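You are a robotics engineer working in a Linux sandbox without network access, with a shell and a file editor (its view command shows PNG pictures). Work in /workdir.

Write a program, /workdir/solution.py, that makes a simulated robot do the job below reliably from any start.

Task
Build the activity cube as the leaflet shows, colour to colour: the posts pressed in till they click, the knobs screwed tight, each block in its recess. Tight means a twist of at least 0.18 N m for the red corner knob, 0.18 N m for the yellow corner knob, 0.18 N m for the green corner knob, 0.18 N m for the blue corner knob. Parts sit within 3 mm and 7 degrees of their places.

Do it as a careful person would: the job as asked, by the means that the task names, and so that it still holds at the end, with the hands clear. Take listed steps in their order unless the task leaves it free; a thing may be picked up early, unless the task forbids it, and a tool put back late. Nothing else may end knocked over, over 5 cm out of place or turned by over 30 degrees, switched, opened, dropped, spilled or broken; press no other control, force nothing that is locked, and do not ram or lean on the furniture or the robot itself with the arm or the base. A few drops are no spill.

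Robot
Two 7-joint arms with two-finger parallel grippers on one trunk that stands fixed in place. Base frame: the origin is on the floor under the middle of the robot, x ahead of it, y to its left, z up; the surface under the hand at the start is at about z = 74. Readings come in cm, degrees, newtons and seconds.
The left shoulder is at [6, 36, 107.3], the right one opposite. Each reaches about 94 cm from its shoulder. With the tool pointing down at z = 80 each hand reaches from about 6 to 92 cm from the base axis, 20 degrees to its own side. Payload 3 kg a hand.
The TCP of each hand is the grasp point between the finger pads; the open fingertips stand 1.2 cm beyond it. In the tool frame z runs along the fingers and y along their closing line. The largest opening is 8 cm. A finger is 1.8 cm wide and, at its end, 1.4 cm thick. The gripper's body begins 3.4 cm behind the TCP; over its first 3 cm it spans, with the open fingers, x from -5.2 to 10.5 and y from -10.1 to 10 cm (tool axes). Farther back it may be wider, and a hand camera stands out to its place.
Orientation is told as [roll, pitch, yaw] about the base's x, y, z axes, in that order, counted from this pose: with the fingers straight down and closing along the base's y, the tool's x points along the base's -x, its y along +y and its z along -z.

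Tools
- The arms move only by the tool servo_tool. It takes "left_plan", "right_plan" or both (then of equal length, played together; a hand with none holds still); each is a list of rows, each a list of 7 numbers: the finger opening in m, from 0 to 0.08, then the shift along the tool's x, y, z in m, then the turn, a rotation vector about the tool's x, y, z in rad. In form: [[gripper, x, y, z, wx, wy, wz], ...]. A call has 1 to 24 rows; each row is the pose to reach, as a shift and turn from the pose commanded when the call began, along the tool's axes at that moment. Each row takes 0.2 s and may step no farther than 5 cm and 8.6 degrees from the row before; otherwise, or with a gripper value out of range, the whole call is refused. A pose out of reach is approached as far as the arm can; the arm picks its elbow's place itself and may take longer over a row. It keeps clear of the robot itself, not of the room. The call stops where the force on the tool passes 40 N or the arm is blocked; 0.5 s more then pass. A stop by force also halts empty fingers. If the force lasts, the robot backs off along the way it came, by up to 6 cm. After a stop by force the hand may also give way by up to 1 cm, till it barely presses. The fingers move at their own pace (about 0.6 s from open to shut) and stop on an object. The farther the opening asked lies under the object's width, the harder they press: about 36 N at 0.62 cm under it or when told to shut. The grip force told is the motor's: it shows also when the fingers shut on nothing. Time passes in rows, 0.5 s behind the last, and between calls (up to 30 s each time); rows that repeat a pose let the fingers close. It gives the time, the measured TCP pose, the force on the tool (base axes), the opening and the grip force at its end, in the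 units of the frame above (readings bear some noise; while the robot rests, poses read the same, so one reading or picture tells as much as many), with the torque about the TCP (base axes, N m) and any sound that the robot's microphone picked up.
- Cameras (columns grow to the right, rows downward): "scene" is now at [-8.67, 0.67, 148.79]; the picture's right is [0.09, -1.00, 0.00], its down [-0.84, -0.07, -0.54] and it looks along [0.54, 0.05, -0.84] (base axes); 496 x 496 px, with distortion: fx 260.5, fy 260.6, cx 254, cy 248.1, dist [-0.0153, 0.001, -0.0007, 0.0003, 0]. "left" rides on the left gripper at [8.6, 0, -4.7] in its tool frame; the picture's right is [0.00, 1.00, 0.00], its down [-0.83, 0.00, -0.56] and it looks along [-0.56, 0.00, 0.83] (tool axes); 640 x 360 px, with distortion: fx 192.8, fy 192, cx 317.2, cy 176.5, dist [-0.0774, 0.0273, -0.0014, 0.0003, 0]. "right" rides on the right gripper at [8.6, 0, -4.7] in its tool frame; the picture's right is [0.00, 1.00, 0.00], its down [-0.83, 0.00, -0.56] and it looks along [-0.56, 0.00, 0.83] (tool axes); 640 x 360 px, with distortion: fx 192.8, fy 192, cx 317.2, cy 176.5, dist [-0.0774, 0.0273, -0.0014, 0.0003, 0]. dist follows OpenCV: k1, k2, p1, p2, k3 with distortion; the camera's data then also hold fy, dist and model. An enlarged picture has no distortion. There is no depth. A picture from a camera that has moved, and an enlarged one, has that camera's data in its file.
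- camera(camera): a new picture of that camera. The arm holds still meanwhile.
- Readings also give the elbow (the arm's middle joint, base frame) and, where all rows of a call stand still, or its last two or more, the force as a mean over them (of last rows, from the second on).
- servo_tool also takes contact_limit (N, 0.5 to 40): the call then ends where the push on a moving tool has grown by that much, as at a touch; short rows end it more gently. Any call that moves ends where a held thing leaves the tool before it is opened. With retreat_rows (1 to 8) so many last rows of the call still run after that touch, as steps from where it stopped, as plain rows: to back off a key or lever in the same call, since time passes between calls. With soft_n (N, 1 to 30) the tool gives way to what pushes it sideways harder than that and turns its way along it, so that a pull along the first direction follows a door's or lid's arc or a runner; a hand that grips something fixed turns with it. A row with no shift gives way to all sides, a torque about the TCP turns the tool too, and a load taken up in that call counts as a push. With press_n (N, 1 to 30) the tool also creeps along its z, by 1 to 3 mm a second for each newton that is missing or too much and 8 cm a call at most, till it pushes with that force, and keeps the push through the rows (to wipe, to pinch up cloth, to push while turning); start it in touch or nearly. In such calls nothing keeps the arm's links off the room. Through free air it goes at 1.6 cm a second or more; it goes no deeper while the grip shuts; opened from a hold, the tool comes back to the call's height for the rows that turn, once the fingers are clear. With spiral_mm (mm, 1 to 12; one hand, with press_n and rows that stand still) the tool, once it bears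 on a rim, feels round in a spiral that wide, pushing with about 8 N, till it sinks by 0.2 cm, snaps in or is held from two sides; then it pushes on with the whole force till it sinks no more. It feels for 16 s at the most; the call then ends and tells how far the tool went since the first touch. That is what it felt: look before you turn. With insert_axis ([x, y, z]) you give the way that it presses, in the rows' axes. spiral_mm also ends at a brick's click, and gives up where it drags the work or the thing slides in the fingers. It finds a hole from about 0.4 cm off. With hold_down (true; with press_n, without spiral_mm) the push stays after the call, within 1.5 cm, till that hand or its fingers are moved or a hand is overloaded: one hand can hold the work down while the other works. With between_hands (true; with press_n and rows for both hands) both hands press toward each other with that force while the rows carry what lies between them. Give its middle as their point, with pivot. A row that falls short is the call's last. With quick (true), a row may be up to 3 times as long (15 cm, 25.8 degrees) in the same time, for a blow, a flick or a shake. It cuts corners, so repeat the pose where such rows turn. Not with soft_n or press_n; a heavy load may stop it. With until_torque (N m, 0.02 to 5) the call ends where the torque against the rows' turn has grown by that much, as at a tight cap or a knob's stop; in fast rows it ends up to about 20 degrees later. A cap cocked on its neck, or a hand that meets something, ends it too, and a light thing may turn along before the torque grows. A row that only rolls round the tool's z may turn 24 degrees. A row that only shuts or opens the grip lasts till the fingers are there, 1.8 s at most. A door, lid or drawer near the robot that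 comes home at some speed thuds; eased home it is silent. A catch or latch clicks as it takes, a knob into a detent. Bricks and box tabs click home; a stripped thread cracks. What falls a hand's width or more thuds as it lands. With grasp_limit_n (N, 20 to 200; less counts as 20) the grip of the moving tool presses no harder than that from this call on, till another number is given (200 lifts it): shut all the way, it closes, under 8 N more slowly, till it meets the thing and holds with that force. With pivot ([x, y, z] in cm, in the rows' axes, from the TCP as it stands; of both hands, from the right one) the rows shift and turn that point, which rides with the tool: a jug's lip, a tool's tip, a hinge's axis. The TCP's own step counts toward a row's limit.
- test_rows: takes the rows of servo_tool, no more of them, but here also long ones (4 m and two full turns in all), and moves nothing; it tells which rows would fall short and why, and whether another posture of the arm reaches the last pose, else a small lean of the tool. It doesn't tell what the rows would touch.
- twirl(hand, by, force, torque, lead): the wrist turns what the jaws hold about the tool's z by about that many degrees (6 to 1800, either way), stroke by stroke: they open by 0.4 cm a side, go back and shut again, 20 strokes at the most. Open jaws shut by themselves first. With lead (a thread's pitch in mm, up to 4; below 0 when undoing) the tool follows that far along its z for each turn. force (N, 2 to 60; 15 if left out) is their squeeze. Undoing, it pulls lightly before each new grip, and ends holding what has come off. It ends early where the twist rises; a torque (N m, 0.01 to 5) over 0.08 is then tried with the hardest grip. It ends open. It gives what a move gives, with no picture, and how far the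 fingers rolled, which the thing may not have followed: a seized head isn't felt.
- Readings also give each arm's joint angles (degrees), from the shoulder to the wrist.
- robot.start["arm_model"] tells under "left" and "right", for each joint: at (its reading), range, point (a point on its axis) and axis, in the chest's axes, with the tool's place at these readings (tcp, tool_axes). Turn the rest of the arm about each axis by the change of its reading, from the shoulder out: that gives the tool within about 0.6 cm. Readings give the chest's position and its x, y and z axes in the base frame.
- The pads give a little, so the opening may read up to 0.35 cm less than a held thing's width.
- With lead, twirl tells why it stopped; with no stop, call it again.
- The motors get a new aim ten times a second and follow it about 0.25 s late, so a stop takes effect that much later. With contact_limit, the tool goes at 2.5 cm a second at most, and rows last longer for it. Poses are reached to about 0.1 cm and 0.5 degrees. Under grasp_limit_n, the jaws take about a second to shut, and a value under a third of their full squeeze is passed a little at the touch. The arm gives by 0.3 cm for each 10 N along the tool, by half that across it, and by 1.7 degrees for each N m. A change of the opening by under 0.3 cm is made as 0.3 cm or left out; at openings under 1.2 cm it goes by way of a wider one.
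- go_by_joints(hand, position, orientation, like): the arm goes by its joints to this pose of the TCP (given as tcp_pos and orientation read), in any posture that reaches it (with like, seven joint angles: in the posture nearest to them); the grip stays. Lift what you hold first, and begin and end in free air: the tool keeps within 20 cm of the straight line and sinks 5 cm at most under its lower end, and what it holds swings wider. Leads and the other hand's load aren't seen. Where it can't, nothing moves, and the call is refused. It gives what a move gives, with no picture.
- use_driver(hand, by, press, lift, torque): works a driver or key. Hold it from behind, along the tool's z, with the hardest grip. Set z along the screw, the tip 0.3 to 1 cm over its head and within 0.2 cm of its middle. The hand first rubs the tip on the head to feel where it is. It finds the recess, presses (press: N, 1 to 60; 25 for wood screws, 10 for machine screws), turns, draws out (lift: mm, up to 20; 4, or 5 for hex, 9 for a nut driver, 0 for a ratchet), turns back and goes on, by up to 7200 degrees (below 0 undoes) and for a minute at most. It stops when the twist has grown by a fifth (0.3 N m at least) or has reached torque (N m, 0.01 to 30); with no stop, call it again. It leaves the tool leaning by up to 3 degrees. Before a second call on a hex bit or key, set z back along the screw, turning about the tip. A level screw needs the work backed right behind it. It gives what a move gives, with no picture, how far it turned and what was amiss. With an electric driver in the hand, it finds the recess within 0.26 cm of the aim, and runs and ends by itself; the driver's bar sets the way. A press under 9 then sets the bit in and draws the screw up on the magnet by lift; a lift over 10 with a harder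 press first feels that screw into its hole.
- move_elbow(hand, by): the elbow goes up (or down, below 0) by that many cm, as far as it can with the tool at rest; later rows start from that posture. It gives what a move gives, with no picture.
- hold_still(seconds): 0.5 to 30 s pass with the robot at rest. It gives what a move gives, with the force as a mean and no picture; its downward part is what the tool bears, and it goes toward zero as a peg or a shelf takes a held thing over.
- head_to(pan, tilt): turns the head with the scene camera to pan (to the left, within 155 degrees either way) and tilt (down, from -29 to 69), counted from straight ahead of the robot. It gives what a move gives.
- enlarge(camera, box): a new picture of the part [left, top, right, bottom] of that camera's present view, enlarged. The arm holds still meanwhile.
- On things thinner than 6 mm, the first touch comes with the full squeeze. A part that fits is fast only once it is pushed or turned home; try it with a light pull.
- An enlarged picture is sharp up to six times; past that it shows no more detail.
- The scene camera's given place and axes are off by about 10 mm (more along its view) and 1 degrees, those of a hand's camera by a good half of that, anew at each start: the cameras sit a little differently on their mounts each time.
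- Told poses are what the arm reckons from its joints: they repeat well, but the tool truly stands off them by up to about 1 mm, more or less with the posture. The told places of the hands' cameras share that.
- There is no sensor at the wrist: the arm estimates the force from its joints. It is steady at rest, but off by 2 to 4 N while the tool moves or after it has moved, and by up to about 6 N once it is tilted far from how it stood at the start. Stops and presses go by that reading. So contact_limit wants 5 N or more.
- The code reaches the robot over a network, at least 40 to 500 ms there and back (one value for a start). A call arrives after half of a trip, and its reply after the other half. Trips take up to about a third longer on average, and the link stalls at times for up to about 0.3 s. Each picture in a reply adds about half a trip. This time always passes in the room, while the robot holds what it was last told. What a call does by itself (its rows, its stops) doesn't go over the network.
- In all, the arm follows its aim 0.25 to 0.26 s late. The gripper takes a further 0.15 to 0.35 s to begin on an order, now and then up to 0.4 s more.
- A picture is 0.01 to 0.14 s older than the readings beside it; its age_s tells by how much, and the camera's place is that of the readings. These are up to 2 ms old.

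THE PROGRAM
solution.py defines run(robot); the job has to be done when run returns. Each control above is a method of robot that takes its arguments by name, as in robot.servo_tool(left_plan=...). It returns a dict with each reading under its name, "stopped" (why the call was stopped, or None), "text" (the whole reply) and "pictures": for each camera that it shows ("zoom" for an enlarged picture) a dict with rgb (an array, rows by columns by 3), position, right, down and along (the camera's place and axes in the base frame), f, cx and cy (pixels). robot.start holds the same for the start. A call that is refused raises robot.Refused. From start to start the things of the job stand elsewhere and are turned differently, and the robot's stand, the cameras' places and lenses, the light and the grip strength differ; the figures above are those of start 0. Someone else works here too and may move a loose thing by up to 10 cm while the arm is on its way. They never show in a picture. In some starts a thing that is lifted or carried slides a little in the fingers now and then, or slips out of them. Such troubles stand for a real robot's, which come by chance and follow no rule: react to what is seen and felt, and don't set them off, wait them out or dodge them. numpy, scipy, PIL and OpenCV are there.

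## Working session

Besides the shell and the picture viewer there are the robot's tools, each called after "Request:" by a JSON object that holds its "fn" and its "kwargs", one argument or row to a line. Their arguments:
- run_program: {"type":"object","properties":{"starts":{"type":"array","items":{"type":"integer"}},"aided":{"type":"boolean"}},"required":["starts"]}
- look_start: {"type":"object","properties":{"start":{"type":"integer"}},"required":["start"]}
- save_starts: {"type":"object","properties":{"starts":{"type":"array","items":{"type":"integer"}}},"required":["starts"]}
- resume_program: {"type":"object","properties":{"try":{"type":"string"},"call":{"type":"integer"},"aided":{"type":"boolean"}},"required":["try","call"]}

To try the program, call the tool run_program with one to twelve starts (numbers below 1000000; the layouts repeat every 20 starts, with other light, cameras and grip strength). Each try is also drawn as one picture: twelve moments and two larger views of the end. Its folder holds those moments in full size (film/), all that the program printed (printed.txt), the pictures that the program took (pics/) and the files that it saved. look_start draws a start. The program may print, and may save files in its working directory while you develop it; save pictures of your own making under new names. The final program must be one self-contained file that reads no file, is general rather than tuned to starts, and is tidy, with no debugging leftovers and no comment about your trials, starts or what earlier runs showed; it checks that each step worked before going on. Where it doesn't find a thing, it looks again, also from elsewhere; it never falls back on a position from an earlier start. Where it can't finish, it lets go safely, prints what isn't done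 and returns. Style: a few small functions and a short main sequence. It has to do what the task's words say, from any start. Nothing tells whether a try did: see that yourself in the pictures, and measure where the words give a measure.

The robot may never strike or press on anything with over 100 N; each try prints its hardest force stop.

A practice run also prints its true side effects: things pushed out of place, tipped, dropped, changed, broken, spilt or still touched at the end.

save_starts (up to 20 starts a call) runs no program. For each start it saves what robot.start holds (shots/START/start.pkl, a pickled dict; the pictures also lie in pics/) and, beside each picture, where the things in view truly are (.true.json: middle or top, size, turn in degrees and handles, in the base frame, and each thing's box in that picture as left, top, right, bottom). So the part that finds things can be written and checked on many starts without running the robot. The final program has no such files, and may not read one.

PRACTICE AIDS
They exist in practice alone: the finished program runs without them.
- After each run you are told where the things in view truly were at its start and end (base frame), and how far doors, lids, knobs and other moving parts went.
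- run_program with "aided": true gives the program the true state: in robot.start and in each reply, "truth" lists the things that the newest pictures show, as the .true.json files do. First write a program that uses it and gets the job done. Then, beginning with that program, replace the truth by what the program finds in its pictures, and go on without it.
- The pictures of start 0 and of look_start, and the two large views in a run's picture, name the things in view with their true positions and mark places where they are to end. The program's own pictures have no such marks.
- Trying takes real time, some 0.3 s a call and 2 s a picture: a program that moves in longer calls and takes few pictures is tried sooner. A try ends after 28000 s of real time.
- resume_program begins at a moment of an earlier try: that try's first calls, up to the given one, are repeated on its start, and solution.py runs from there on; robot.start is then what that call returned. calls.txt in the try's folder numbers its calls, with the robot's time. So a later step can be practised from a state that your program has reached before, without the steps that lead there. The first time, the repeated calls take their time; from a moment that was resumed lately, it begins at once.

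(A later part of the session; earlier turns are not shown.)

```bash
cd /workdir; sed -n 520,1020p cube.py
```

```text
        hinge = np.array([-offset[1], offset[0], 0]) / norm(offset[:2])
        for lean in np.arange(0, 25, 0.5):
            turn = Rotation.from_rotvec(lean * hinge, degrees=True)
            along = turn.apply(pose[:3, 2])
            if norm(offset - WRIST_BACK * along + WRIST_IN * np.cross(hinge, along)) > FOLDED:
                break
        return nudge([*pose[:3, 3], *lean * hinge]) @ frame(*-pose[:3, 3]) @ pose

    def go(self, target, stride=4.0, rest=2, **options):
        """Straight to the pose. Only a move with a contact limit may end early; then it tells so."""
        target = self.leaned(target)
        for _ in range(8):
            step = step_of(inv(self.pose) @ target)
            count = int(max(1, np.ceil(norm(step[:3]) / stride), np.ceil(norm(step[3:]) / 8)))
            stopped = self.play([step * min(1, (k + 1) / count) for k in range(count + rest)][:24], **options)
            require(not stopped or "contact_limit" in options, "the arm was stopped on its way: " + stopped, Stall)
            if stopped or count + rest <= 24:
                break
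        require(stopped or norm(target[:3, 3] - self.pose[:3, 3]) < 3, "the place is out of reach", Stall)
        return bool(stopped)

    def reaches(self, poses):
        """Whether the arm could go through these poses from where it is."""
        steps = [step_of(inv(self.pose) @ pose) for pose in poses]
        reply = self.robot.test_rows(**{self.side + "_plan": self.rows(steps)})
        return self.side + " hand would fall short" not in reply

    def settle(self, target, tip):
        """Goes to the pose and corrects till the point `tip` of the tool is there."""
        self.go(target)
        for _ in range(3):
            off = carry(target, tip) - carry(self.pose, tip)
            if norm(off[:2]) < 0.04:
                return
            self.go(frame(*0.8 * off) @ self.pose)
        require(norm(off) < 0.3, "the place is out of reach")

    def lower(self, by, stride, limit):
        """Down till it touches something; tells whether it did."""
        return self.go(frame(z=-by) @ self.pose, stride, rest=1, contact_limit=limit)

    def rise(self, height, slack=0.5):
        if self.pose[2, 3] < height - slack:
            self.go(frame(z=height - self.pose[2, 3]) @ self.pose, 1.5 if self.holding else 4, rest=0)

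    def travel(self, target, height):
        """Up to the height, across, and cautiously down to the pose, turning the wrist the way it has room."""
        self.rise(height)
        if abs(wrap(yaw_of(self.pose) - self.easy_yaw) - wrap(yaw_of(target) - self.easy_yaw)) > 170:
            self.go(tool(*self.pose[:3, 3], self.easy_yaw), rest=0)
        if target[2, 3] > height - 0.5:
            self.go(target)
        else:
            self.go(frame(z=height - target[2, 3]) @ target, rest=0)
            require(not self.go(target, 1.0, contact_limit=15), "something is in the hand's way")

    def park(self):
        """Out of the head camera's way, and back to the upright posture that the arm drifts from as it works."""
        if not self.parked:
            place, wrist = [42, 45 * self.sign, 105], self.reply[self.side + "_joint angles"][-1]
            self.rise(100)
            if not WRIST_FREE[0] < wrist < WRIST_FREE[1]:
                self.go(self.pose @ frame(yaw=np.clip(wrist, *WRIST_FREE) - wrist), rest=0)
            if self.reaches([tool(*place)]):
                self.go(tool(*place))
            with suppress(Setback):
                self.call("go_by_joints", hand=self.side, position=place, orientation=[0, 0, 0],
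                          like=[14 * self.sign, -30, 0, 152, 0, 58, 14 * self.sign])
        self.parked = True

    def grip(self, opening, **options):
        self.opening, self.holding = opening, None
        return self.play([np.zeros(6)] * 4, **options)

    def take(self, width):
        self.grip(0)
        require(abs(self.width - width) < 0.3, "the fingers did not close on it")
        self.holding, self.clicked = width, False

    def let_go(self):
        """Opens the fingers, after setting down what they still hold."""
        if self.holding:
            with suppress(Setback):
                self.lower(self.pose[2, 3] - TABLE, 0.3, 8)
        self.grip(min(8.0, self.width + 1.4))

    def drag(self, top, shift):
        """Sets the shut fingertips on the top of a thing and slides it under a light push."""
        self.opening = 0
        self.travel(frame(z=2.2) @ top, self.pose[2, 3])
        self.grip(0)
        require(self.lower(2.2, 0.15, 8), "it is no longer where it was")
        step = np.r_[shift @ self.pose[:3, :3], 0, 0, 0]
        self.play([step * share for share in np.linspace(0.04, 1, 24)], press_n=6)
        self.rise(top[2, 3] + 4)

    def insert(self, held, there, depth, play, spirals):
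        """Lowers the held thing into its place; tells whether it went home.

        If it meets the rim, it is pushed once for each of `spirals`, feeling round by that many mm."""
        def gap():
            return (inv(there) @ self.pose @ held)[2, 3]

        self.settle(there @ frame(z=depth + 0.4) @ inv(held), held[:3, 3])
        touched = self.lower(gap() + 1.3, 0.12, 8)
        for spiral in spirals:
            if gap() > play and not self.clicked:
                self.play([np.zeros(6)] * 5, press_n=8, **({"spiral_mm": spiral} if spiral else {}))
                if play < gap() < depth - 0.8:
                    self.lower(gap() + 1.3, 0.12, 8)
        aside = norm((inv(there) @ self.pose @ held)[:2, 3])
        return self.clicked or touched and -0.9 < gap() < play and aside < 0.55

    def twirl(self, by, lead, **options):
        """Turns what stands between the fingers; tells whether the twist stopped it, and how far it went."""
        width, self.holding = self.holding or self.opening - 1.5, None
        stopped = self.call("twirl", hand=self.side, by=by, lead=lead, **options)
        require(self.width > width - 0.5, "it fell off its thread")
        turned = abs(self.reply["fingers rolled"])
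        self.grip(width + 1.5)
        return "twist" in stopped, turned

    def fingers(self):
        """Room round both fingers, where no outline can be trusted."""
        inner = self.width / 2 - 0.1
        return [carry(self.pose, box((-1.05, 1.05), (s * inner, s * (inner + 1.8)), (-4, 1.35))) for s in (-1, 1)]

    def calibrate(self, shape, pose):
        """Finds how the camera really sits on the hand from views of a thing that lies still; returns its pose."""
        seen = []
        for x, y, height, yaw in ((-3, 0, 27, 0), (-1, 9, 17, 0), (-1, -8, 17, 0), (-1, 0, 17, 70), (-7, 0, 17, 0),
                                  (1, 2, 17, -90), (-8, 2, 25, -90), (0, 0, 22, -170), (0, 0, 22, -45)):
            self.go(tool(pose[0, 3] + x, pose[1, 3] + y * self.sign, TABLE + height, yaw * self.sign), rest=3)
            view = self.look(shape, pose, 1.5 if seen else 4)
            there, share = seek(view, shape, pose, 5, 10, (1, 1, 1, 2, 2, 5))
            require(share > 0.4, "the base is not where it was seen")
            pose = pose if seen else frame(*there[:2, 3], TABLE, yaw_of(there))
            marks = trace(view, shape, there, 0.12)
            seen.append((view, marks[marks[:, 7] > 0][::2]))

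        def errors(step):
            return np.concatenate([misfit(v, m, pose @ nudge(step[6:]), v.told @ nudge(step[:6])) for v, m in seen])

        weights = np.concatenate([marks[:, 8] for _, marks in seen])
        step = adjust(errors, weights, (3, 3, 3, 6, 6, 6, 3, 3, 0, 0, 0, 10), 0.05)
        require(np.percentile(np.abs(errors(step)), 85) < 0.1, "the views of the base disagree")
        self.fix = nudge(step[:6])
        self.balance(view, there)
        return pose @ nudge(step[6:])


# ---------------------------------------------------------------- the parts

class Part:
    """shape, grasp: in its own frame, foot at z = 0. seat: in the cube's frame. period: turn that changes nothing."""
    stand_off = (0, 0, 9)       # from the grasp to the first look at it
    last_look = 3.0             # height over the grasp of the last look
    pick_yaw = place_yaw = 0    # of the right hand, where nothing is in its way; the left one mirrors them
    drift, swivel = 0.04, 0.3   # how far it may sit shifted across the fingers, and turned about them
    pivot = 0                   # and how far it may have swung between them
    play = 0.4                  # it is in if it ends no higher over its seat than this
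    spirals = (0, 3, 4)         # how it is helped over the rim of its seat
    tries = 3                   # how often it is offered to its seat before it is taken anew
    loose = True                # it waits in no holder, so it may stand on the tray or beside it
    shortfalls = (0.3, 0.3)     # for each round of tries to take it: how far over the grasp the fingers may stop
    askew = 35                  # how far the closing jaws can turn it, once it has toppled
    spots = box((0,), (0,), (0.4, 1))   # where it may then be held: from the grasp, in the tool's axes
    tips = (0, -15, 15, -28, 28)        # and how far from upright it may be set down

    @property
    def waiting(self):
        """Its shape where it waits on the tray."""
        return getattr(self, "stand", self.shape)

    @property
    def colour(self):
        return self.shape[0][0]

    def turned(self, pose, yaw):
        """Its poses that look like this one; first those in which the hand holds it at about this yaw."""
        options = [pose @ frame(yaw=turn) for turn in np.arange(0, 360, max(self.period, 22.5))]
        return sorted(options, key=lambda option: abs(wrap(yaw_of(option @ self.grasp) - yaw)))

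    def trim(self, change, bumped):
        """How far to correct its place along the tool's x, after it was seen to have moved by `change` in the hand."""
        return 0

    def footing(self, views, pose, landing):
        """How much speaks for this end of the toppled part being its foot."""
        return pose[2, 2]

    def fasten(self, arm, there):
        pass

    def added_to(self, model, seat):
        """The cube's model with this part in it."""
        return model + moved(self.shape, seat)


class Post(Part):
    period, width, entry, play, loose = 90, 2.2, 1.2, 0.35, False
    last_look, drift, shortfalls = 5.0, 0, (0.3,)
    askew, spots, tips = 48, box((0,), (0,), (0.4, 1.6, 4, 6.5, 8)), (0, -90, 90)
    grasp = tool(z=9.1)

    def __init__(self, colour):
        self.name, self.seat = colour + " post", frame(*6.8 * np.array(CORNERS[colour]), 0.8)
        rib = np.vstack([box((.36, 1.1), (.36, 1.1), (0, 9.13)), box((.52, 1.1), (.52, 1.1), (9.63,))])
        core, foot = box((-.6, .6), (-.6, .6), (0, 9.63)), box((-1.1, 1.1), (-1.1, 1.1), (0, 1.2))
        self.shape = [(colour, body) for body in [rib * (i, j, 1) for i, j in CORNERS.values()] + [core, foot]]
        self.shape.append((None, prism(8, [(9.63, .5), (12.1, .5)])))
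        self.stand = [(colour, np.maximum(body, (-9, -9, 2.1))) for colour, body in self.shape[:5]]
        self.stand += [self.shape[-1], (None, box((-2, 2), (-2, 2), (0, 2.3)))]

    def footing(self, views, pose, landing):
        """How much the pictures differ from their surroundings where it would have its stud."""
        contrast = 0
        for view in views:
            line, depth = view.project(carry(pose, box((0,), (0,), np.linspace(10.3, 11.7, 8))))
            across = (line[-1] - line[0])[::-1] * (1, -1)
            across *= view.f / depth.mean() / (norm(across) + 1e-9)
            strip = sample(view.rgb, line[:, None] + np.array([-0.85, -0.3, 0, 0.3, 0.85])[:, None] * across)
            contrast += np.minimum(*[norm(strip[:, 1:4] - strip[:, [k]], axis=2).max(1) for k in (0, 4)]).mean()
        return contrast

    def fasten(self, arm, there):
        for _ in range(2):
            for push in (12, 17, 22, 26, 30, 30):
                if not arm.clicked:
                    require((inv(there @ self.grasp) @ arm.pose)[2, 3] < 1.2, "it gives way under the push")
                    arm.play([np.zeros(6)] * 5, press_n=push)
            if not arm.clicked:
                arm.lower(1.5, 0.07, 40)
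            if arm.clicked:
                return
            arm.grip(self.width + 0.8)
            arm.take(self.width)
        raise Setback("it did not click")


class Panel(Part):
    period, width, entry, play, loose = 180, 0.6, 8.5, 1.2, False
    drift, pivot, spirals, tries, shortfalls = 0.3, 4, (), 5, (0.3,)
    stand_off, pick_yaw, place_yaw = (0, -7, 8), 90, 45
    askew, spots, tips = 53, box((-4.7, -3.3, -1.6, 0, 1.6, 3.3, 4.7), (0,), (0.5, 1.9, 3.3, 4.7, 6.1)), (0, -90, 90)
    grasp = tool(z=7.5, yaw=90)

    def __init__(self, colour, x, y):
        self.name, self.seat = colour + " panel", frame(6.8 * x, 6.8 * y, 2.0, 90 * y)
        board = box((-.28, .28), (-6.1, 6.1), (0, 8.4))
        faces = [(colour, box((x,), (-6.07, 6.07), (0.03, 8.37))) for x in (-.28, .28)]
        rims = [("wood", board[side]) for side in (board[:, 2] > 0, board[:, 1] > 0, board[:, 1] < 0)]
        self.shape = faces + rims + [(None, board)]

    def trim(self, change, bumped):
        """Seen edge-on, a small shift is mostly the camera's error. An end that met a post has been swung up by it."""
        if bumped:
            return 0.1 * np.sign(change[4]) * (abs(change[4]) > 0.15)
        return -np.clip(0.65 * (change[0] + self.grasp[2, 3] * np.radians(change[4])), -0.11, 0.11)

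    def footing(self, views, pose, landing):
        return -norm(pose[:3, 3] - landing)

    def added_to(self, model, seat):
        return model + moved(self.shape[-1:], seat)


class Lid(Part):
    name, period, width, entry, swivel = "lid", 360, 2.35, 2.4, 3
    grasp, seat = tool(z=3.1), frame(z=10.5)
    shape = plate(1.42, 6.8, 1.745) + [(None, prism(12, [(1.4, 1.2), (4, 1.2)]))]

    def added_to(self, model, seat):
        return moved(self.shape, seat)


class Knob(Part):
    period, width, entry, play, spirals = 45, 2.6, 1.0, 0.95, (0,)
    pick_yaw = place_yaw = 90
    grasp, shortfalls = tool(z=1.4), (0.3, 0.95)        # the second round may stop on the tray's rim

    def __init__(self, colour):
        self.name, self.seat = colour + " knob", frame(*6.8 * np.array(CORNERS[colour]), 11.92)
        self.shape = [(colour, prism(8, [(0, 1.14), (.22, 1.357), (1.55, 1.357), (1.84, 1.18), (2, .7)], 22.5))]

    def footing(self, views, pose, landing):
        return fit(views, self.shape, pose, TOPPLED)[1] + 0.3 * pose[2, 2]

    def fasten(self, arm, there):
        """Starts it under a light push, and turns it down its six turns till a second try finds it tight too.

        One that binds much sooner sits askew and is begun again."""
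        arm.play([step_of(frame(yaw=max(0, turn))) for turn in range(-30, 140, 10)], press_n=7)
        rolled, stops, lead = 130, 0, 1.25
        for _ in range(10):
            torque, force = (0.3, 15) if rolled < 2600 else (0.25, 40) if rolled < 4200 else (0.2, 40)
            tight, turned = arm.twirl(1800, lead, torque=torque, force=force)
            rolled, lead = rolled + turned, 0.2
            if tight and rolled < 1500:
                rolled, lead = max(0, rolled - arm.twirl(-rolled, -1.25)[1]), 1.25
                continue
            arm.go(tool(*arm.pose[:2, 3], there[2, 3] + 1.5, yaw_of(arm.pose) + 45))
            stops += tight
            if tight and (stops > 1 or arm.twirl(60, lead, torque=0.2, force=40)[0]):
                return
        require(stops, "it did not get tight")


class Block(Part):
    entry, play = 0.8, 0.3

    def __init__(self, colour, sides, radius, x, y):
        self.name, self.seat, self.period = colour + " block", frame(x, y, 11.12), 360 / sides
        turn, inner = 45 * (sides == 4), radius * np.cos(np.pi / sides)
        bevel = radius * (1 - 0.1 / inner)
        self.shape = [(colour, prism(sides, [(0, bevel), (.1, radius), (2.9, radius), (3, bevel)], turn))]
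        if sides == 3:
            self.width, self.grasp = radius + inner, tool((radius - inner) / 2, 0, 2.6, 90)
        else:
            self.width, self.grasp = 2 * inner, tool(z=2.6)
        self.pick_yaw, self.place_yaw = 90, 90 * bool(y)


BASE = plate(2.0, 3.94, 1.11)
# The tray of the panels, from the middle of the posts' holder: its floor, its rim, that holder, the panels' pegs.
RACK = ([box((-13.9, 13.9), ys, (0, z)) for ys, z in (((-8.2, 18.5), 0), ((-8.2, -7.8), 1), ((18.1, 18.5), 1))]
        + [box((13.5 * s, 13.9 * s), (-8.2, 18.5), (0, 1)) for s in (-1, 1)] + [box((-12.2, 12.2), (-2, 2), (0, 1.6))]
        + [box((x - .9, x + .9), (y - .5, y + .5), (0, 2.6)) for x in (-9.3, -3.1, 3.1, 9.3) for y in (7.1, 13.9)])
PARTS = ([Post(colour) for colour in CORNERS]
         + [Panel("pink", 0, 1), Panel("teal", 1, 0), Panel("purple", 0, -1), Panel("orange", -1, 0), Lid()]
         + [Knob(colour) for colour in CORNERS]
         + [Block("yellow", 6, 1.668, 0, 5), Block("green", 3, 2.086, 4.65, 0),
            Block("blue", 4, 1.904, 0, -5), Block("red", 32, 1.47, -5, 0)])


# ---------------------------------------------------------------- the work

class Bench:
    """The robot, and what it knows of the cube: its pose and what it looks like so far."""

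    def __init__(self, robot):
        self.left, self.right = self.arms = Arm(robot, "left"), Arm(robot, "right")
        self.head = Head(robot)
        self.model, self.cube, self.home = BASE, None, None
        self.levels = dict.fromkeys(PARTS, TRAY)        # the height of what each part stands on
        self.sources = {}                               # where each part stood when it was first taken

    def built_before(self, part):
        return moved(BASE + shape_of({done: done.seat for done in PARTS[:PARTS.index(part)]}), self.cube)

    def rack(self):
        """The bodies of the panels' tray, placed by where the posts stood in it; none till all were taken."""
        posts = np.array([pose[:2, 3] for part, pose in self.sources.items() if isinstance(part, Post)])
        if len(posts) < 4:
            return []
        along = posts[posts[:, 0].argmax()] - posts[posts[:, 0].argmin()]
        yaw = np.degrees(np.arctan2(along[1], along[0])) + 180 * (posts[0, 1] > self.home[1])
        return [carry(frame(*posts.mean(0), TRAY, yaw), body) for body in RACK]

    def surveys(self, shape, period, z, possible):
        """Likely poses of the shape, each from new pictures: of the head camera, and of the hands' from the sides."""
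        for cameras in ([self.head] * 2, [self.head] * 2, self.arms, [self.head] * 2, self.arms):
            for arm in self.arms:
                arm.park()
            pose = likeliest(cameras, shape, period, z, possible)
            if pose is not None:
                yield pose

    def find_cube(self):
        pose = next(self.surveys(self.model, 360, TABLE, lambda *_: True), None)
        require(pose is not None, "the cube is not to be seen")
        self.cube = pose

    def on_table(self, spot):
        """Whether what seems to be there is neither on the floor nor a picture on the leaflet behind the cube."""
        x, y = spot[:2] - self.home
        return x > -25 and (x < 13 or abs(y) > 25)

    def in_the_open(self, view, pose):
        """Whether it is on the table, and no part of the cube."""
        top = np.vstack([body for _, body in self.model])[:, 2].max()
        cube = carry(self.cube, box((-8.8, 8.8), (-8.8, 8.8), (0, top)))
        return self.on_table(pose[:3, 3]) and not blocked(view.pose[:3, 3], carry(pose, [[0, 0, 1]]), cube)[0]

    def track(self, arm, hidden=()):
        """Measures the cube with this hand's camera; tells whether it was there."""
        view, hidden = arm.look(self.model, self.cube), arm.fingers() + list(hidden)
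        guess = frame(*self.cube[:2, 3], TABLE, yaw_of(self.cube))
        pose, share = fit(view, self.model, guess, (1, 1, 0.05, 0, 0, 5), hidden)
        if share < 0.6:
            pose, share = max((pose, share), seek(view, self.model, guess, 3, 10, hidden=hidden), key=lambda f: f[1])
        if share > 0.45:
            self.cube = pose
        return share > 0.45

    def sight_cube(self, arm):
        """Measures the cube from above with an empty hand, and looks for it first if it has been moved."""
        for _ in range(2):
            (self.left if arm is self.right else self.right).park()
            arm.opening = 8.0
            arm.travel(self.cube @ tool(z=CLEAR + 2.5 - TABLE), CLEAR + 2)
            if self.track(arm):
                return
            self.find_cube()
        raise Setback("the cube cannot be made out")

    def calibrate(self, arm):
        self.find_cube()
        self.head.balance(self.head.look(BASE, self.cube, 2), self.cube)
        seen, self.cube = self.cube, arm.calibrate(BASE, self.cube)
        self.head.agree(seen, self.cube)
        self.home = self.cube[:2, 3]

    def overreach(self):
        """How far the cube has to come nearer for both hands to reach all its corners."""
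        posts = carry(self.cube, box((-6.8, 6.8), (-6.8, 6.8), (0,)))
        return (posts[:, 0] - 6 - np.sqrt(REACH ** 2 - (posts[:, 1] + 36) ** 2)).max()

    def draw_near(self, arm):
        """Slides the bare base toward the robot, with two fingers behind its far edge."""
        for _ in range(4):
            self.sight_cube(arm)
            if self.overreach() < 0.5:
                return
            behind = frame(*self.cube[:3, 3], wrap(yaw_of(self.cube), 90)) @ tool(10.5, 0, 1.8)
            arm.travel(frame(z=3) @ behind, CLEAR - 5)
            require(not arm.lower(3, 0.5, 10), "something is in the way behind the base")
            pull = self.overreach() + 0.3
            arm.go(frame(-pull - 0.8) @ arm.pose, 0.4, contact_limit=20)
            arm.go(frame(1) @ arm.pose)
            self.cube = frame(-pull) @ self.cube
        raise Setback("the base stays out of reach")

    def ways_to(self, arm, part, pose):
        """The yaws in which the hand can take the part without meeting the cube, the handiest first."""
        def free(hand):
            x, y, z = np.abs(carry(inv(self.cube) @ hand, WRIST)).T
            return not part.loose or np.all((np.maximum(x, y) > 9.8) | (z > 15))

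        hands = [option @ part.grasp for option in part.turned(pose, -arm.sign * part.pick_yaw)]
        return [yaw_of(hand) for hand in hands if free(hand)]


def sight(arm, part, pose, enough=(0.65, 0.5)):
    """The hand camera's view of the part from above and its pose in that view, if it stands near this pose."""
    arm.opening = part.width + 1.6
    for needed in enough:
        pose = part.turned(pose, -arm.sign * part.pick_yaw)[0]
        arm.travel(pose @ part.grasp @ frame(*np.multiply(part.stand_off, (1, -1, -1))), CLEAR + 2)
        view = arm.look(part.waiting, pose, 4)
        pose, share = seek(view, part.waiting, pose, 4, min(part.period / 2, 60), hidden=arm.fingers())
        if share > needed:
            return view, pose
        if share < 0.25:
            break
    return None


def locate(bench, part):
    """The arm that is to take the part, and its sighting of it."""
    empty = []

    def possible(view, pose):
        return bench.in_the_open(view, pose) and all(norm(pose[:2, 3] - place) > 1.5 for place in empty)

    for guess in bench.surveys(part.waiting, part.period, bench.levels[part], possible):
        arm = bench.left if guess[1, 3] > bench.cube[1, 3] else bench.right
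        sighting = sight(arm, part, guess)
        if sighting:
            return arm, sighting
        empty.append(guess[:2, 3])
    raise Setback("it is not to be seen")


def sight_again(arm, part, pose):
    sighting = sight(arm, part, pose)
    require(sighting, "it is no longer where it was")
    return sighting


def reach_for(arm, part, sighting, yaw):
    """Takes a last look from close by and lowers the open fingers round the part, unless they bump; gives its pose."""
    pose = part.turned(sighting[1], yaw)[0]
    hand = pose @ part.grasp
    arm.travel(frame(z=part.last_look) @ hand, arm.pose[2, 3])
    view = arm.look(part.waiting, pose)
    pose, share = fit(view, part.waiting, pose, hidden=arm.fingers())
    if share < 0.55:
        sought = seek(view, part.waiting, pose, 2, 15, hidden=arm.fingers())
        pose, share = max((pose, share), sought, key=lambda f: f[1])
    require(share > 0.33 and norm(pose[:2, 3] - sighting[1][:2, 3]) < 1.6, "it is no longer where it was")
    lift = lift_between([sighting, (view, pose)])
    if part.loose and 0.25 < abs(lift) < 2.5:
        ray = pose[:3, 3] + (0, 0, 1.2) - view.pose[:3, 3]
        pose, _ = fit(view, part.waiting, frame(*ray * lift / ray[2]) @ pose, hidden=arm.fingers())
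    pose = part.turned(pose, yaw_of(hand))[0]
    arm.settle(frame(z=2.5) @ pose @ part.grasp, (0, 0, 0))
    arm.go(pose @ part.grasp, 0.4, rest=1, contact_limit=10)
    return pose
```

```bash
cd /workdir; sed -n 1020,1504p cube.py
```

```text
def make_room(arm, part, pose, yaw):
    """Slides the part along the fingers' closing line, away from another that is in a finger's way; gives its pose."""
    hand = part.turned(pose, yaw)[0] @ part.grasp
    others = shape_of(neighbours(part, [arm.look(part.shape, pose, 6)], pose[:3, 3]))
    across, along, _ = np.vstack([np.zeros((0, 3)), *bodies(others, inv(hand))]).T
    in_the_way = along[(np.abs(across) < 1.5) & (np.abs(along) < part.width / 2 + 2.4)]
    if not len(in_the_way):
        return pose
    shift, top = -2.5 * np.sign(in_the_way.mean()) * hand[:3, 1], np.vstack(bodies(part.shape, pose))[:, 2].max()
    arm.drag(frame(z=top - hand[2, 3]) @ hand, shift)
    return frame(*shift) @ pose


def pick(bench, arm, part, sighting):
    """Takes the part that was sighted, from a side that has room; returns its pose as it stood and in the hand."""
    arm.opening = part.width + 1.6
    for shortfall in part.shortfalls:
        yaws = bench.ways_to(arm, part, sighting[1])
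        for yaw in yaws[:5]:
            pose = reach_for(arm, part, sighting, yaw)
            off = step_of(inv(arm.pose) @ pose @ part.grasp)
            if off[2] < shortfall:
                with suppress(Setback):
                    arm.take(part.width)
                    return pose, nudge(off * (1, 0, 1, 0, 1, 0)) @ inv(part.grasp)
                arm.grip(part.width + 1.6)
            sighting = sight_again(arm, part, pose)
        if part.loose and yaws:
            sighting = sight_again(arm, part, make_room(arm, part, sighting[1], yaws[0]))
    raise Setback("the fingers find no room beside it")


def in_hand(arm, part, held, doubt):
    """The part's pose in the hand as the hand's camera shows it now; it may have slid down between the fingers."""
    view = arm.look(part.shape, arm.pose @ held, 1.5)
    hand = view.told @ inv(arm.mount)
    pose, share = hand, 0.0
    tight = np.array([part.drift, .1, .4, .3, part.pivot, part.swivel])
    for slack in [tight, np.maximum(tight, (.2, 0, 0, 0, 2, 0))][doubt:]:
        for slide in (0, 0.5, 1, 1.5) if share < 0.55 else ():
            found = fit(view, moved(part.shape, held), hand @ frame(z=slide), slack, arm.fingers(), 0.5)
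            if found[1] > share + 0.04:
                pose, share = found
    require(share > 0.3, "it cannot be made out in the hand")
    return inv(hand) @ pose @ held


def hover(bench, arm, part, held, seat):
    """Brings the held part over its seat, a panel beside it, and measures the cube from there."""
    aside = frame(*seat[:2, 3] * 0.6 * isinstance(part, Panel), part.entry + 2.5)
    for _ in range(3):
        arm.travel(bench.cube @ aside @ seat @ inv(held), CLEAR + part.grasp[2, 3])
        if isinstance(part, Lid) or bench.track(arm, bodies(part.shape, arm.pose @ held)):
            return
        bench.find_cube()
    raise Setback("the cube cannot be made out")


def place(bench, arm, part, held):
    """Sets the held part into its seat; returns the seat in the cube's frame."""
    seat = inv(bench.cube) @ part.turned(bench.cube @ part.seat, -arm.sign * part.place_yaw)[0]
    trim = np.eye(4)
    for attempt in range(part.tries):
        hover(bench, arm, part, held, seat)
        before, held = held, in_hand(arm, part, held, attempt == 1)
        trim[0, 3] += part.trim(step_of(held @ inv(before)), attempt > 0)
        if isinstance(part, Panel):
            arm.go(bench.cube @ seat @ frame(z=part.entry + 2.5) @ inv(trim @ held), rest=0)
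        if arm.insert(trim @ held, bench.cube @ seat, part.entry, part.play, part.spirals):
            return seat
    raise Setback("it does not go into its place")


def put_back(arm, part, held, source):
    """Returns the held part to where it was taken, or else sets it down where the hand is."""
    try:
        arm.travel(source @ frame(z=4) @ inv(held), CLEAR + part.grasp[2, 3])
        with suppress(Setback):
            held = in_hand(arm, part, held, False)
        arm.insert(held, source, 2.7, 0.5, (0,) if part.loose else part.spirals)
        arm.grip(part.width + 1.4)
    except Setback:
        arm.let_go()


def astray(bench, arm, part, seat):
    """Looks at the part that was let go. Gives nothing if it sits in its seat, and else the view and its pose."""
    before, bench.model = bench.model, part.added_to(bench.model, seat)
    for height in (6, 10):
        spot = (bench.cube if isinstance(part, Panel) else bench.cube @ seat)[:2, 3]
        level = (bench.cube @ seat @ part.grasp)[2, 3] + height + 2 * isinstance(part, Panel)
        arm.travel(tool(*spot, level, yaw_of(arm.pose)), level)
        bench.track(arm)
        there = bench.cube @ seat
        view = arm.look(part.shape, there, 1.5)
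        hidden = arm.fingers() + ([] if isinstance(part, Lid) else bodies(before, bench.cube))
        pose, share = max((fit(view, part.shape, there @ frame(z=z), (.2, .2, .5, 2, 2, 10), hidden)
                           for z in (0, 0.8)), key=lambda found: found[1])
        off = step_of(inv(there) @ pose)
        if share > 0.45 and np.all(np.abs([*off[:5], wrap(off[5], part.period)]) < (.4, .4, .3, 4, 4, 7)):
            return None
    bench.model = before
    require(share > 0.4, "it is not in its place")
    return view, frame(*pose[:3, 3], yaw_of(pose))


# ---------------------------------------------------------------- a part that has toppled

APPROACH = [frame(z=-back) for back in (5, 2.5, 0)]
ASKEW = [frame(z=0.6) @ nudge([0, 0, 0, tilt, 0, twist]) @ frame(z=-0.6)
         for tilt, twist in product(range(-70, 71, 10), range(-60, 61, 15))]


def cost_of(option):
    return option[0]


def look_round(bench, arm, spot):
    """Wide views of the spot from five sides."""
    views, arm.opening = [], 8.0
    for turn in (144, 72, 0, -72, -144):
        hand = tool(*spot[:2], CLEAR + 3, arm.easy_yaw + turn) @ frame(3)
        with suppress(Setback):
            arm.travel(frame(min(0, bench.home[0] + 9 - hand[0, 3])) @ hand, CLEAR + 3)
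            views.append(arm.look([(None, box(*[(-4, 4)] * 3))], frame(*spot), 9))
    return views


def neighbours(part, views, spot):
    """The poses of the later parts that the views show waiting near the spot."""
    poses = {}
    for other in PARTS[PARTS.index(part) + 1:]:
        turn = min(other.period / 2, 60) if other.loose and other.period < 360 else 15
        roughs = [(*next(search(view, other.waiting, frame(*spot[:2], TRAY), 22, turn)), view) for view in views]
        found = [seek(view, other.waiting, rough, 2, 5, LEANING) for rough, score, view in roughs if score > 0.04]
        pose, share = max(found, key=lambda f: f[1], default=(None, 0))
        if share > (0.75 if other.colour == part.colour else 0.4):
            poses[other] = pose
    return poses


def pose_among(part, views, known, landing):
    """The pose of a part that lies any way round near where it landed, and the share of its outline that agrees."""
    found = [(view, patch, view.ground(patch, TRAY + 3))
             for view in views for patch in patches(view, part.colour, known)]
    found = [(view, patch, at.mean(0), cv2.contourArea(np.float32(at[:, :2]))) for view, patch, at in found
             if norm(at.mean(0) - landing) < 25]
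    require(found, "it is not to be seen")
    spot = max(found, key=lambda f: f[3])[2]
    points = np.vstack([body for colour, body in part.shape if colour == part.colour])
    near = {view: [patch for seen, patch, at, _ in found if seen is view and norm(at - spot) < 3 + np.ptp(points) / 2]
            for view in views}
    roughs = tumbled([(view, np.vstack(near[view])) for view in views if near[view]], points, spot)[:8]
    hidden = bodies(known, frame())
    pose, share = max((fit(views, part.shape, rough, TOPPLED, hidden) for rough in roughs), key=lambda f: f[1])
    over = pose @ frame(z=points[:, 2].max(), roll=180)
    return max(pose, over, key=lambda end: part.footing(views, end, landing)), share


def examine(bench, arm, part, landing):
    """The pose of a part that has fallen, and those of the parts that wait round it."""
    spot = landing + (0, 0, 3)
    for _ in range(2):
        views = look_round(bench, arm, spot)
        others = neighbours(part, views, spot)
        pose, share = pose_among(part, views, bench.built_before(part) + shape_of(others), landing)
        aimed, spot = spot, np.vstack(bodies(part.shape, pose)).mean(0)
        if share > 0.5 and norm(spot[:2] - aimed[:2]) < 6:
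            break
    require(share > 0.33, "it cannot be made out where it fell")
    return pose, others


class Clutter:
    """The heights of the table between its sides, of these bodies on it, and of the leaflet behind the cube's home."""

    def __init__(self, known, home, sides=(-100, 100)):
        known = known + [box((-50, 150), sides, (TABLE,))]
        leaflet = [box((15.5 + k, 36 - k), (-21, 21), (0, 2.8 * k + 2.8)) + (*home, TABLE) for k in range(10)]
        self.ground, heights = self.raised(known), self.raised(known + leaflet)
        self.near = cv2.dilate(heights, np.ones((3, 3)))
        self.wide = cv2.dilate(np.maximum(heights, np.float32(RIM) * (heights > 0)), np.ones((7, 7)))

    def raised(self, known):
        heights = np.zeros((800, 800), np.float32)
        for body in sorted(known, key=lambda body: body[:, 2].max()):
            cv2.fillConvexPoly(heights, cv2.convexHull(self.cells(body)), float(body[:, 2].max()))
        return heights

    @staticmethod
    def cells(points):
        return np.int32(4 * (points[..., :2] + (50, 100))).clip(0, 799)

    def index(self, points):
        return tuple(self.cells(points).T[::-1])

    def over(self, heights, points):
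        return (points[:, 2] - heights[self.index(points)]).min()

    def headroom(self, hand):
        """How high the gripper's body stands over all that, up to 2 cm."""
        return min(2, self.over(self.wide, carry(hand, WRIST)))

    def room(self, hand, opening):
        """The same, but below 0 also if something is in the fingers' way."""
        return self.headroom(hand) if self.over(self.near, carry(hand, JAWS * (1, opening / 2 + 1.4, 1))) > 0.2 else -1


def holds(part):
    """Cost and pose of the tool on the part, swung about the closing line, for all holds that keep it off the palm."""
    corners = np.vstack(bodies(part.shape, frame()))
    for turn, spot, flip, swing, back in product(np.arange(0, 180, max(part.period, 45)), part.spots, (0, 180),
                                                 range(-180, 180, 10), (0, 0.6)):
        hold = frame(yaw=turn) @ part.grasp @ frame(*spot, flip, swing) @ frame(z=-back)
        if carry(inv(hold), corners)[:, 2].min() > -3.1:
            yield back + (1 + hold[2, 2]) / 2, hold


def pickups(part, pose, hold, clutter, most_askew):
    """Cost, pose and opening of a hand that comes square on, or so little askew that the jaws right the part."""
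    corners = np.vstack([body for colour, body in part.shape if colour])
    bulk = box(*[np.linspace(a, b, int((b - a) / 0.3) + 2) for a, b in zip(corners.min(0), corners.max(0))])
    bulk = bulk[norm(bulk - hold[:3, 3], axis=1) < 5]
    juts_out = clutter.ground[clutter.index((pose @ hold)[:3, 3])] < TABLE
    for turn in ASKEW:
        hand, askew = pose @ hold @ turn, np.degrees(np.arccos(min(1, turn[1, 1])))
        if askew < most_askew and hand[2, 2] < 0.1 and (juts_out or abs(hand[2, 1]) < 0.7):
            x, y, z = carry(inv(hold @ turn), bulk).T
            between = (np.abs(x) < 1.1) & (z < 1.35)
            hand, opening = hand @ frame(y=(y[between].min() + y[between].max()) / 2), np.ptp(y[between]) + 1.2
            if opening < 8 and clutter.room(hand, opening) > 0:
                room = min(clutter.room(hand @ step, opening) for step in APPROACH)
                spin = abs(np.cross(carry(inv(hold), corners.mean(0)), turn[:3, 1])[1]) * askew / 80
                if room > 0:
                    yield askew / 10 + spin + 2 * max(0, z[between].min() + 0.8) - 0.7 * room, hand, opening


def slides(pose, clutter, way, corner):
    """Cost, point to press and shift of each slide along this way that leaves a lying panel flat on the bare table.

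    It never goes uphill, nor takes its middle past the corner; the nearer it ends to the table's side, the better."""
    up, heights = pose[:3, 0] * np.sign(pose[2, 0]), clutter.ground.copy()
    board = carry(pose, box((0,), np.arange(-6.4, 6.5, 0.16), np.arange(-0.3, 8.8, 0.16))) - 0.28 * up
    np.minimum.at(heights, clutter.index(board), board[:, 2].clip(TABLE))       # nothing reaches through it
    bare = cv2.distanceTransform(np.uint8(heights <= TABLE), cv2.DIST_L2, 3) / 4
    board = carry(pose, box((0,), np.linspace(-6, 6, 41), np.linspace(0.1, 8.3, 28))) - 0.28 * up
    middle, rough = board.mean(0), 0
    top = middle + 0.56 * up + 2 * (way - (way @ up) * up) * (up[2] < 0.995)
    spread, underside, lowest = np.c_[board[:, :2] - middle[:2], np.ones(len(board))], board[:, 2], middle[2]
    for length in np.arange(0.5, 60, 0.5):
        cells, (x, y) = clutter.index(board + length * way), (middle + length * way)[:2] - corner
        if x < 0 or y * way[1] > 0.01 or (heights[cells] - underside).max() > (0.3 if length > 0.5 else 0.5):
            return
        plane = linprog((0, 0, 1), -spread, -heights[cells], bounds=(None, None)).x     # its slopes and height at rest
        if plane[2] > lowest + 0.3:
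            return
        underside, lowest, room = spread @ plane, min(lowest, plane[2]), min(2, bare[cells].min())
        rough = rough if room else length
        if room:
            cost = rough / 2 + 15 * max(0, way[0]) + np.hypot(x - 15, 2 * y) / 20 - room
            yield cost, top, length * way + (0, 0, TABLE - middle[2])
        if rough and room == 2:
            return


def setdowns(part, hold, clearing, clutter):
    """Cost and pose of the part in the clearing: upright, on an edge from where it falls upright, or on its side."""
    corners = np.vstack(bodies(part.shape, frame()))
    for yaw, tip in product(range(0, 360, 45), part.tips):
        pose = frame(*clearing, yaw) @ hold @ frame(pitch=tip) @ inv(hold)
        pose[:3, 3] += clearing - np.r_[carry(pose, corners).mean(0)[:2], carry(pose, corners)[:, 2].min()]
        room = clutter.room(pose @ hold, part.width + 1.6)
        if room > 0:
            yield abs(tip) / 20 - room / 2, pose


def pinch(arm, part, hand):
    """Comes in along the fingers, shuts them, and lifts, so that the part turns square between them."""
    arm.travel(frame(z=6) @ hand @ APPROACH[0], HIGH)
    for target, stride in ((hand @ APPROACH[0], 0.5), (hand, 0.3)):
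        if arm.go(target, stride, rest=1, contact_limit=10) and norm(arm.pose[:3, 3] - target[:3, 3]) > 0.6:
            arm.go(arm.pose @ APPROACH[1])
            raise Setback("the fingers bumped into something")
    arm.grip(0)
    arm.go(frame(z=10) @ hand, 1.0)
    arm.take(part.width)


class Rescue:
    """Gets a part back on its foot that was taken from `source` and left the fingers over `landing`."""

    def __init__(self, bench, arm, part, source, landing):
        self.bench, self.arm, self.part, self.source, self.landing = bench, arm, part, source, landing
        self.station = tool(48, 28 * arm.sign, HIGH, arm.easy_yaw)
        self.clearing = np.r_[bench.home + (-4, 52 * arm.sign), TABLE]
        self.trays = Clutter([box((-14, 20), (-40, 40), (0, 13)) + (*bench.home, TABLE)], bench.home)
        self.tried, self.verdicts, self.corner = [], {}, None

    def withdraw(self):
        """Up, as far as the arm gets, and to the station from which all ways are planned."""
        with suppress(Stall):
            self.arm.rise(HIGH)
        self.arm.travel(self.station, CLEAR)

    def within_reach(self, *way):
        key = tuple((way[-1][:3] * (4, 4, 4, 0.1)).round().ravel()), len(way)
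        if key not in self.verdicts and len(self.verdicts) < 300:
            self.verdicts[key] = self.arm.reaches([frame(z=HIGH - way[0][2, 3]) @ way[0], *way])
        return self.verdicts.get(key)

    def plan(self, pose, clutter, most_askew):
        """The hand's pose and opening to take the fallen part, and its pose in the hand; or nothing."""
        part, options = self.part, []
        for awkward, hold in holds(part):
            ways = list(pickups(part, pose, hold, clutter, most_askew))
            rests = setdowns(part, hold, self.clearing, self.trays) if ways else ()
            for (cost, hand, opening), (more, rest) in product(ways, rests):
                cost += awkward + more + 3 * sum(norm(hand[:3] - old[:3]) < 1.5 for old in self.tried)
                options.append((cost, hand, opening, inv(hold), rest))
        for _, hand, opening, held, rest in sorted(options, key=cost_of):
            if self.within_reach(hand @ APPROACH[0], hand) and self.within_reach(rest @ inv(held)):
                return hand, opening, held
        return None

    def slide_plan(self, pose, clutter):
        """The hand's pose and the shift that slide a lying panel on, till it juts out over the table's side."""
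        side = self.arm.sign
        limits = self.corner + (3, -1.5 * side)
        ways = [list(slides(pose, clutter, way, limits)) for way in ring(24, 1, 0)[4:13] * (1, side, 1)]
        leans = (0, 0), (-20, 0), (0, -20 * side), (20, 0), (0, 20 * side)
        for _, top, shift in sorted((min(way, key=cost_of) for way in ways if way), key=cost_of):
            for lean, yaw in product(leans, sorted(range(-140, 141, 10), key=abs)):
                hand = frame(*top, 0, *lean) @ tool(yaw=self.arm.easy_yaw + yaw)
                path = [frame(*share * shift) @ hand @ frame(z=-1.2) for share in np.linspace(0, 1, 9)]
                if all(clutter.headroom(step) > 0 for step in path) and self.within_reach(path[0], path[-1]):
                    return hand, shift * (1, 1, 0)
        return None

    def touch_down(self, held, spot):
        """Lowers the held part onto the spot, in the best pose that the arm manages; gives that pose."""
        arm = self.arm
        for _, pose in sorted(setdowns(self.part, inv(held), self.clearing, self.trays), key=cost_of):
            pose = frame(*spot - self.clearing) @ pose
            hand = pose @ inv(held)
            self.withdraw()
            if arm.reaches([frame(z=HIGH - hand[2, 3]) @ hand, hand]):
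                with suppress(Stall):
                    arm.travel(frame(z=4) @ hand, HIGH)
                    arm.lower(7, 0.25, 7)
                    return pose
        raise Setback("the arm finds no way to set it down")

    def set_down(self, held):
        """Puts the held part on bare table and lets it settle; returns where it stands."""
        arm = self.arm
        try:
            self.withdraw()
            arm.go(tool(*self.clearing[:2] - (5, 17 * arm.sign), HIGH))
            view = arm.look([(None, box((-14, 14), (-14, 14), (0,)))], frame(*self.clearing))
            pose = self.touch_down(held, bare_spot(view, self.clearing))
        finally:
            self.landing = np.r_[(arm.pose @ held)[:2, 3], TRAY]
        for gap in (0.7, 1.6):
            arm.grip(self.part.width + gap)
        self.withdraw()
        return frame(z=TABLE - pose[2, 3]) @ pose

    def find_corner(self):
        """The table's corner next to this arm."""
        arm, home, side = self.arm, self.bench.home, self.arm.sign
        arm.travel(tool(*home + (-10, 58 * side), HIGH, -90 * side), HIGH)
        view = arm.look([(None, box((-35, 8), (30 * side, 68 * side), (0,)))], frame(*home, TABLE))
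        return np.array([table_edge(view, frame(*home + (-18, 42 * side), TABLE, 180))[0],
                         table_edge(view, frame(*home + (-4, 48 * side), TABLE, 90 * side))[1]])

    def survey(self, others):
        """The clutter round the fallen part."""
        bench, self.verdicts = self.bench, {}
        if self.corner is None:
            self.corner = self.find_corner()
        self.withdraw()
        known = bodies(bench.built_before(self.part) + shape_of(others), frame()) + bench.rack()
        return Clutter(known, bench.home, (self.corner[1], -100 * self.arm.sign))

    def fetch(self, pose, others):
        """One try to get the fallen part to the clearing; gives its pose there, or nothing."""
        arm, part, clutter = self.arm, self.part, self.survey(others)
        lying = isinstance(part, Panel) and abs(pose[2, 0]) > 0.88
        plan = lying and self.plan(pose, clutter, 25)
        slide = lying and not plan and self.slide_plan(pose, clutter)
        if not slide:
            plan = plan or self.plan(pose, clutter, part.askew)
            require(plan, "the hand finds no way to it")
        try:
            if slide:
                self.landing = np.r_[pose[:2, 3], TRAY] + slide[1]
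                return arm.drag(*slide)
            hand, arm.opening, held = plan
            self.tried.append(hand)
            pinch(arm, part, hand)
            return self.set_down(held)
        except Setback as trouble:
            print("Setback:", trouble)
            arm.let_go()

    def sighting(self):
        """A new sighting of the part, which is first set down elsewhere if it has toppled or stands by the cube."""
        bench, arm, part = self.bench, self.arm, self.part
        sighting = not part.loose and sight(arm, part, self.source, (0.72,))
        for _ in range(10):
            if sighting:
                break
            pose, others = examine(bench, arm, part, self.landing)
            if pose[2, 2] < 0.998 or not bench.ways_to(arm, part, pose):
                pose = self.fetch(pose, others)
            if pose is not None and pose[2, 2] > 0.8:
                sighting = sight(arm, part, frame(*pose[:3, 3], yaw_of(pose)))
        require(sighting, "it cannot be stood up")
        bench.levels[part] = sighting[1][2, 3]
        return sighting


# ---------------------------------------------------------------- the sequence

def install(bench, part):
    """Finds the part, takes it to its seat and makes sure that it is in."""
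    if isinstance(part, Lid):
        bench.sight_cube(bench.left)
    arm, sighting = locate(bench, part)
    for _ in range(4):
        source, held = pick(bench, arm, part, sighting)
        bench.sources.setdefault(part, source)
        try:
            seat = place(bench, arm, part, held)
            part.fasten(arm, bench.cube @ seat)
        except Setback as trouble:
            require(arm.holding or isinstance(trouble, Slip), trouble)
            if arm.holding:
                put_back(arm, part, held, source)
            require(not isinstance(part, Lid), trouble)
            print("Setback:", trouble)
            sighting = Rescue(bench, arm, part, source, np.r_[(arm.pose @ held)[:2, 3], TRAY]).sighting()
            continue
        arm.grip(part.width + 1.4)
        if isinstance(part, (Post, Knob)):
            bench.model = part.added_to(bench.model, seat)
            return
        sighting = astray(bench, arm, part, seat)
        if not sighting:
            return
    raise Setback("it does not stay in its place")


def persist(bench, step, subject):
    """Does the step, and does it anew after a setback."""
    for attempts_left in (4, 3, 2, 1, 0):
        try:
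            return step(subject)
        except Setback as trouble:
            print("Setback:", trouble)
            for arm in bench.arms:
                if not arm.parked:
                    arm.let_go()
            if not attempts_left:
                raise


def build(bench, todo):
    try:
        persist(bench, bench.calibrate, bench.right)
        persist(bench, bench.calibrate, bench.left)
        persist(bench, bench.draw_near, bench.left)
        while todo:
            persist(bench, lambda part: install(bench, part), todo[0])
            todo.pop(0)
    except Setback as trouble:
        print(f"Stopped, as {trouble}. Not done:", ", ".join(part.name for part in todo))
    for arm in bench.arms:
        with suppress(Setback):
            arm.park()


def run(robot):
    build(Bench(robot), list(PARTS))
```

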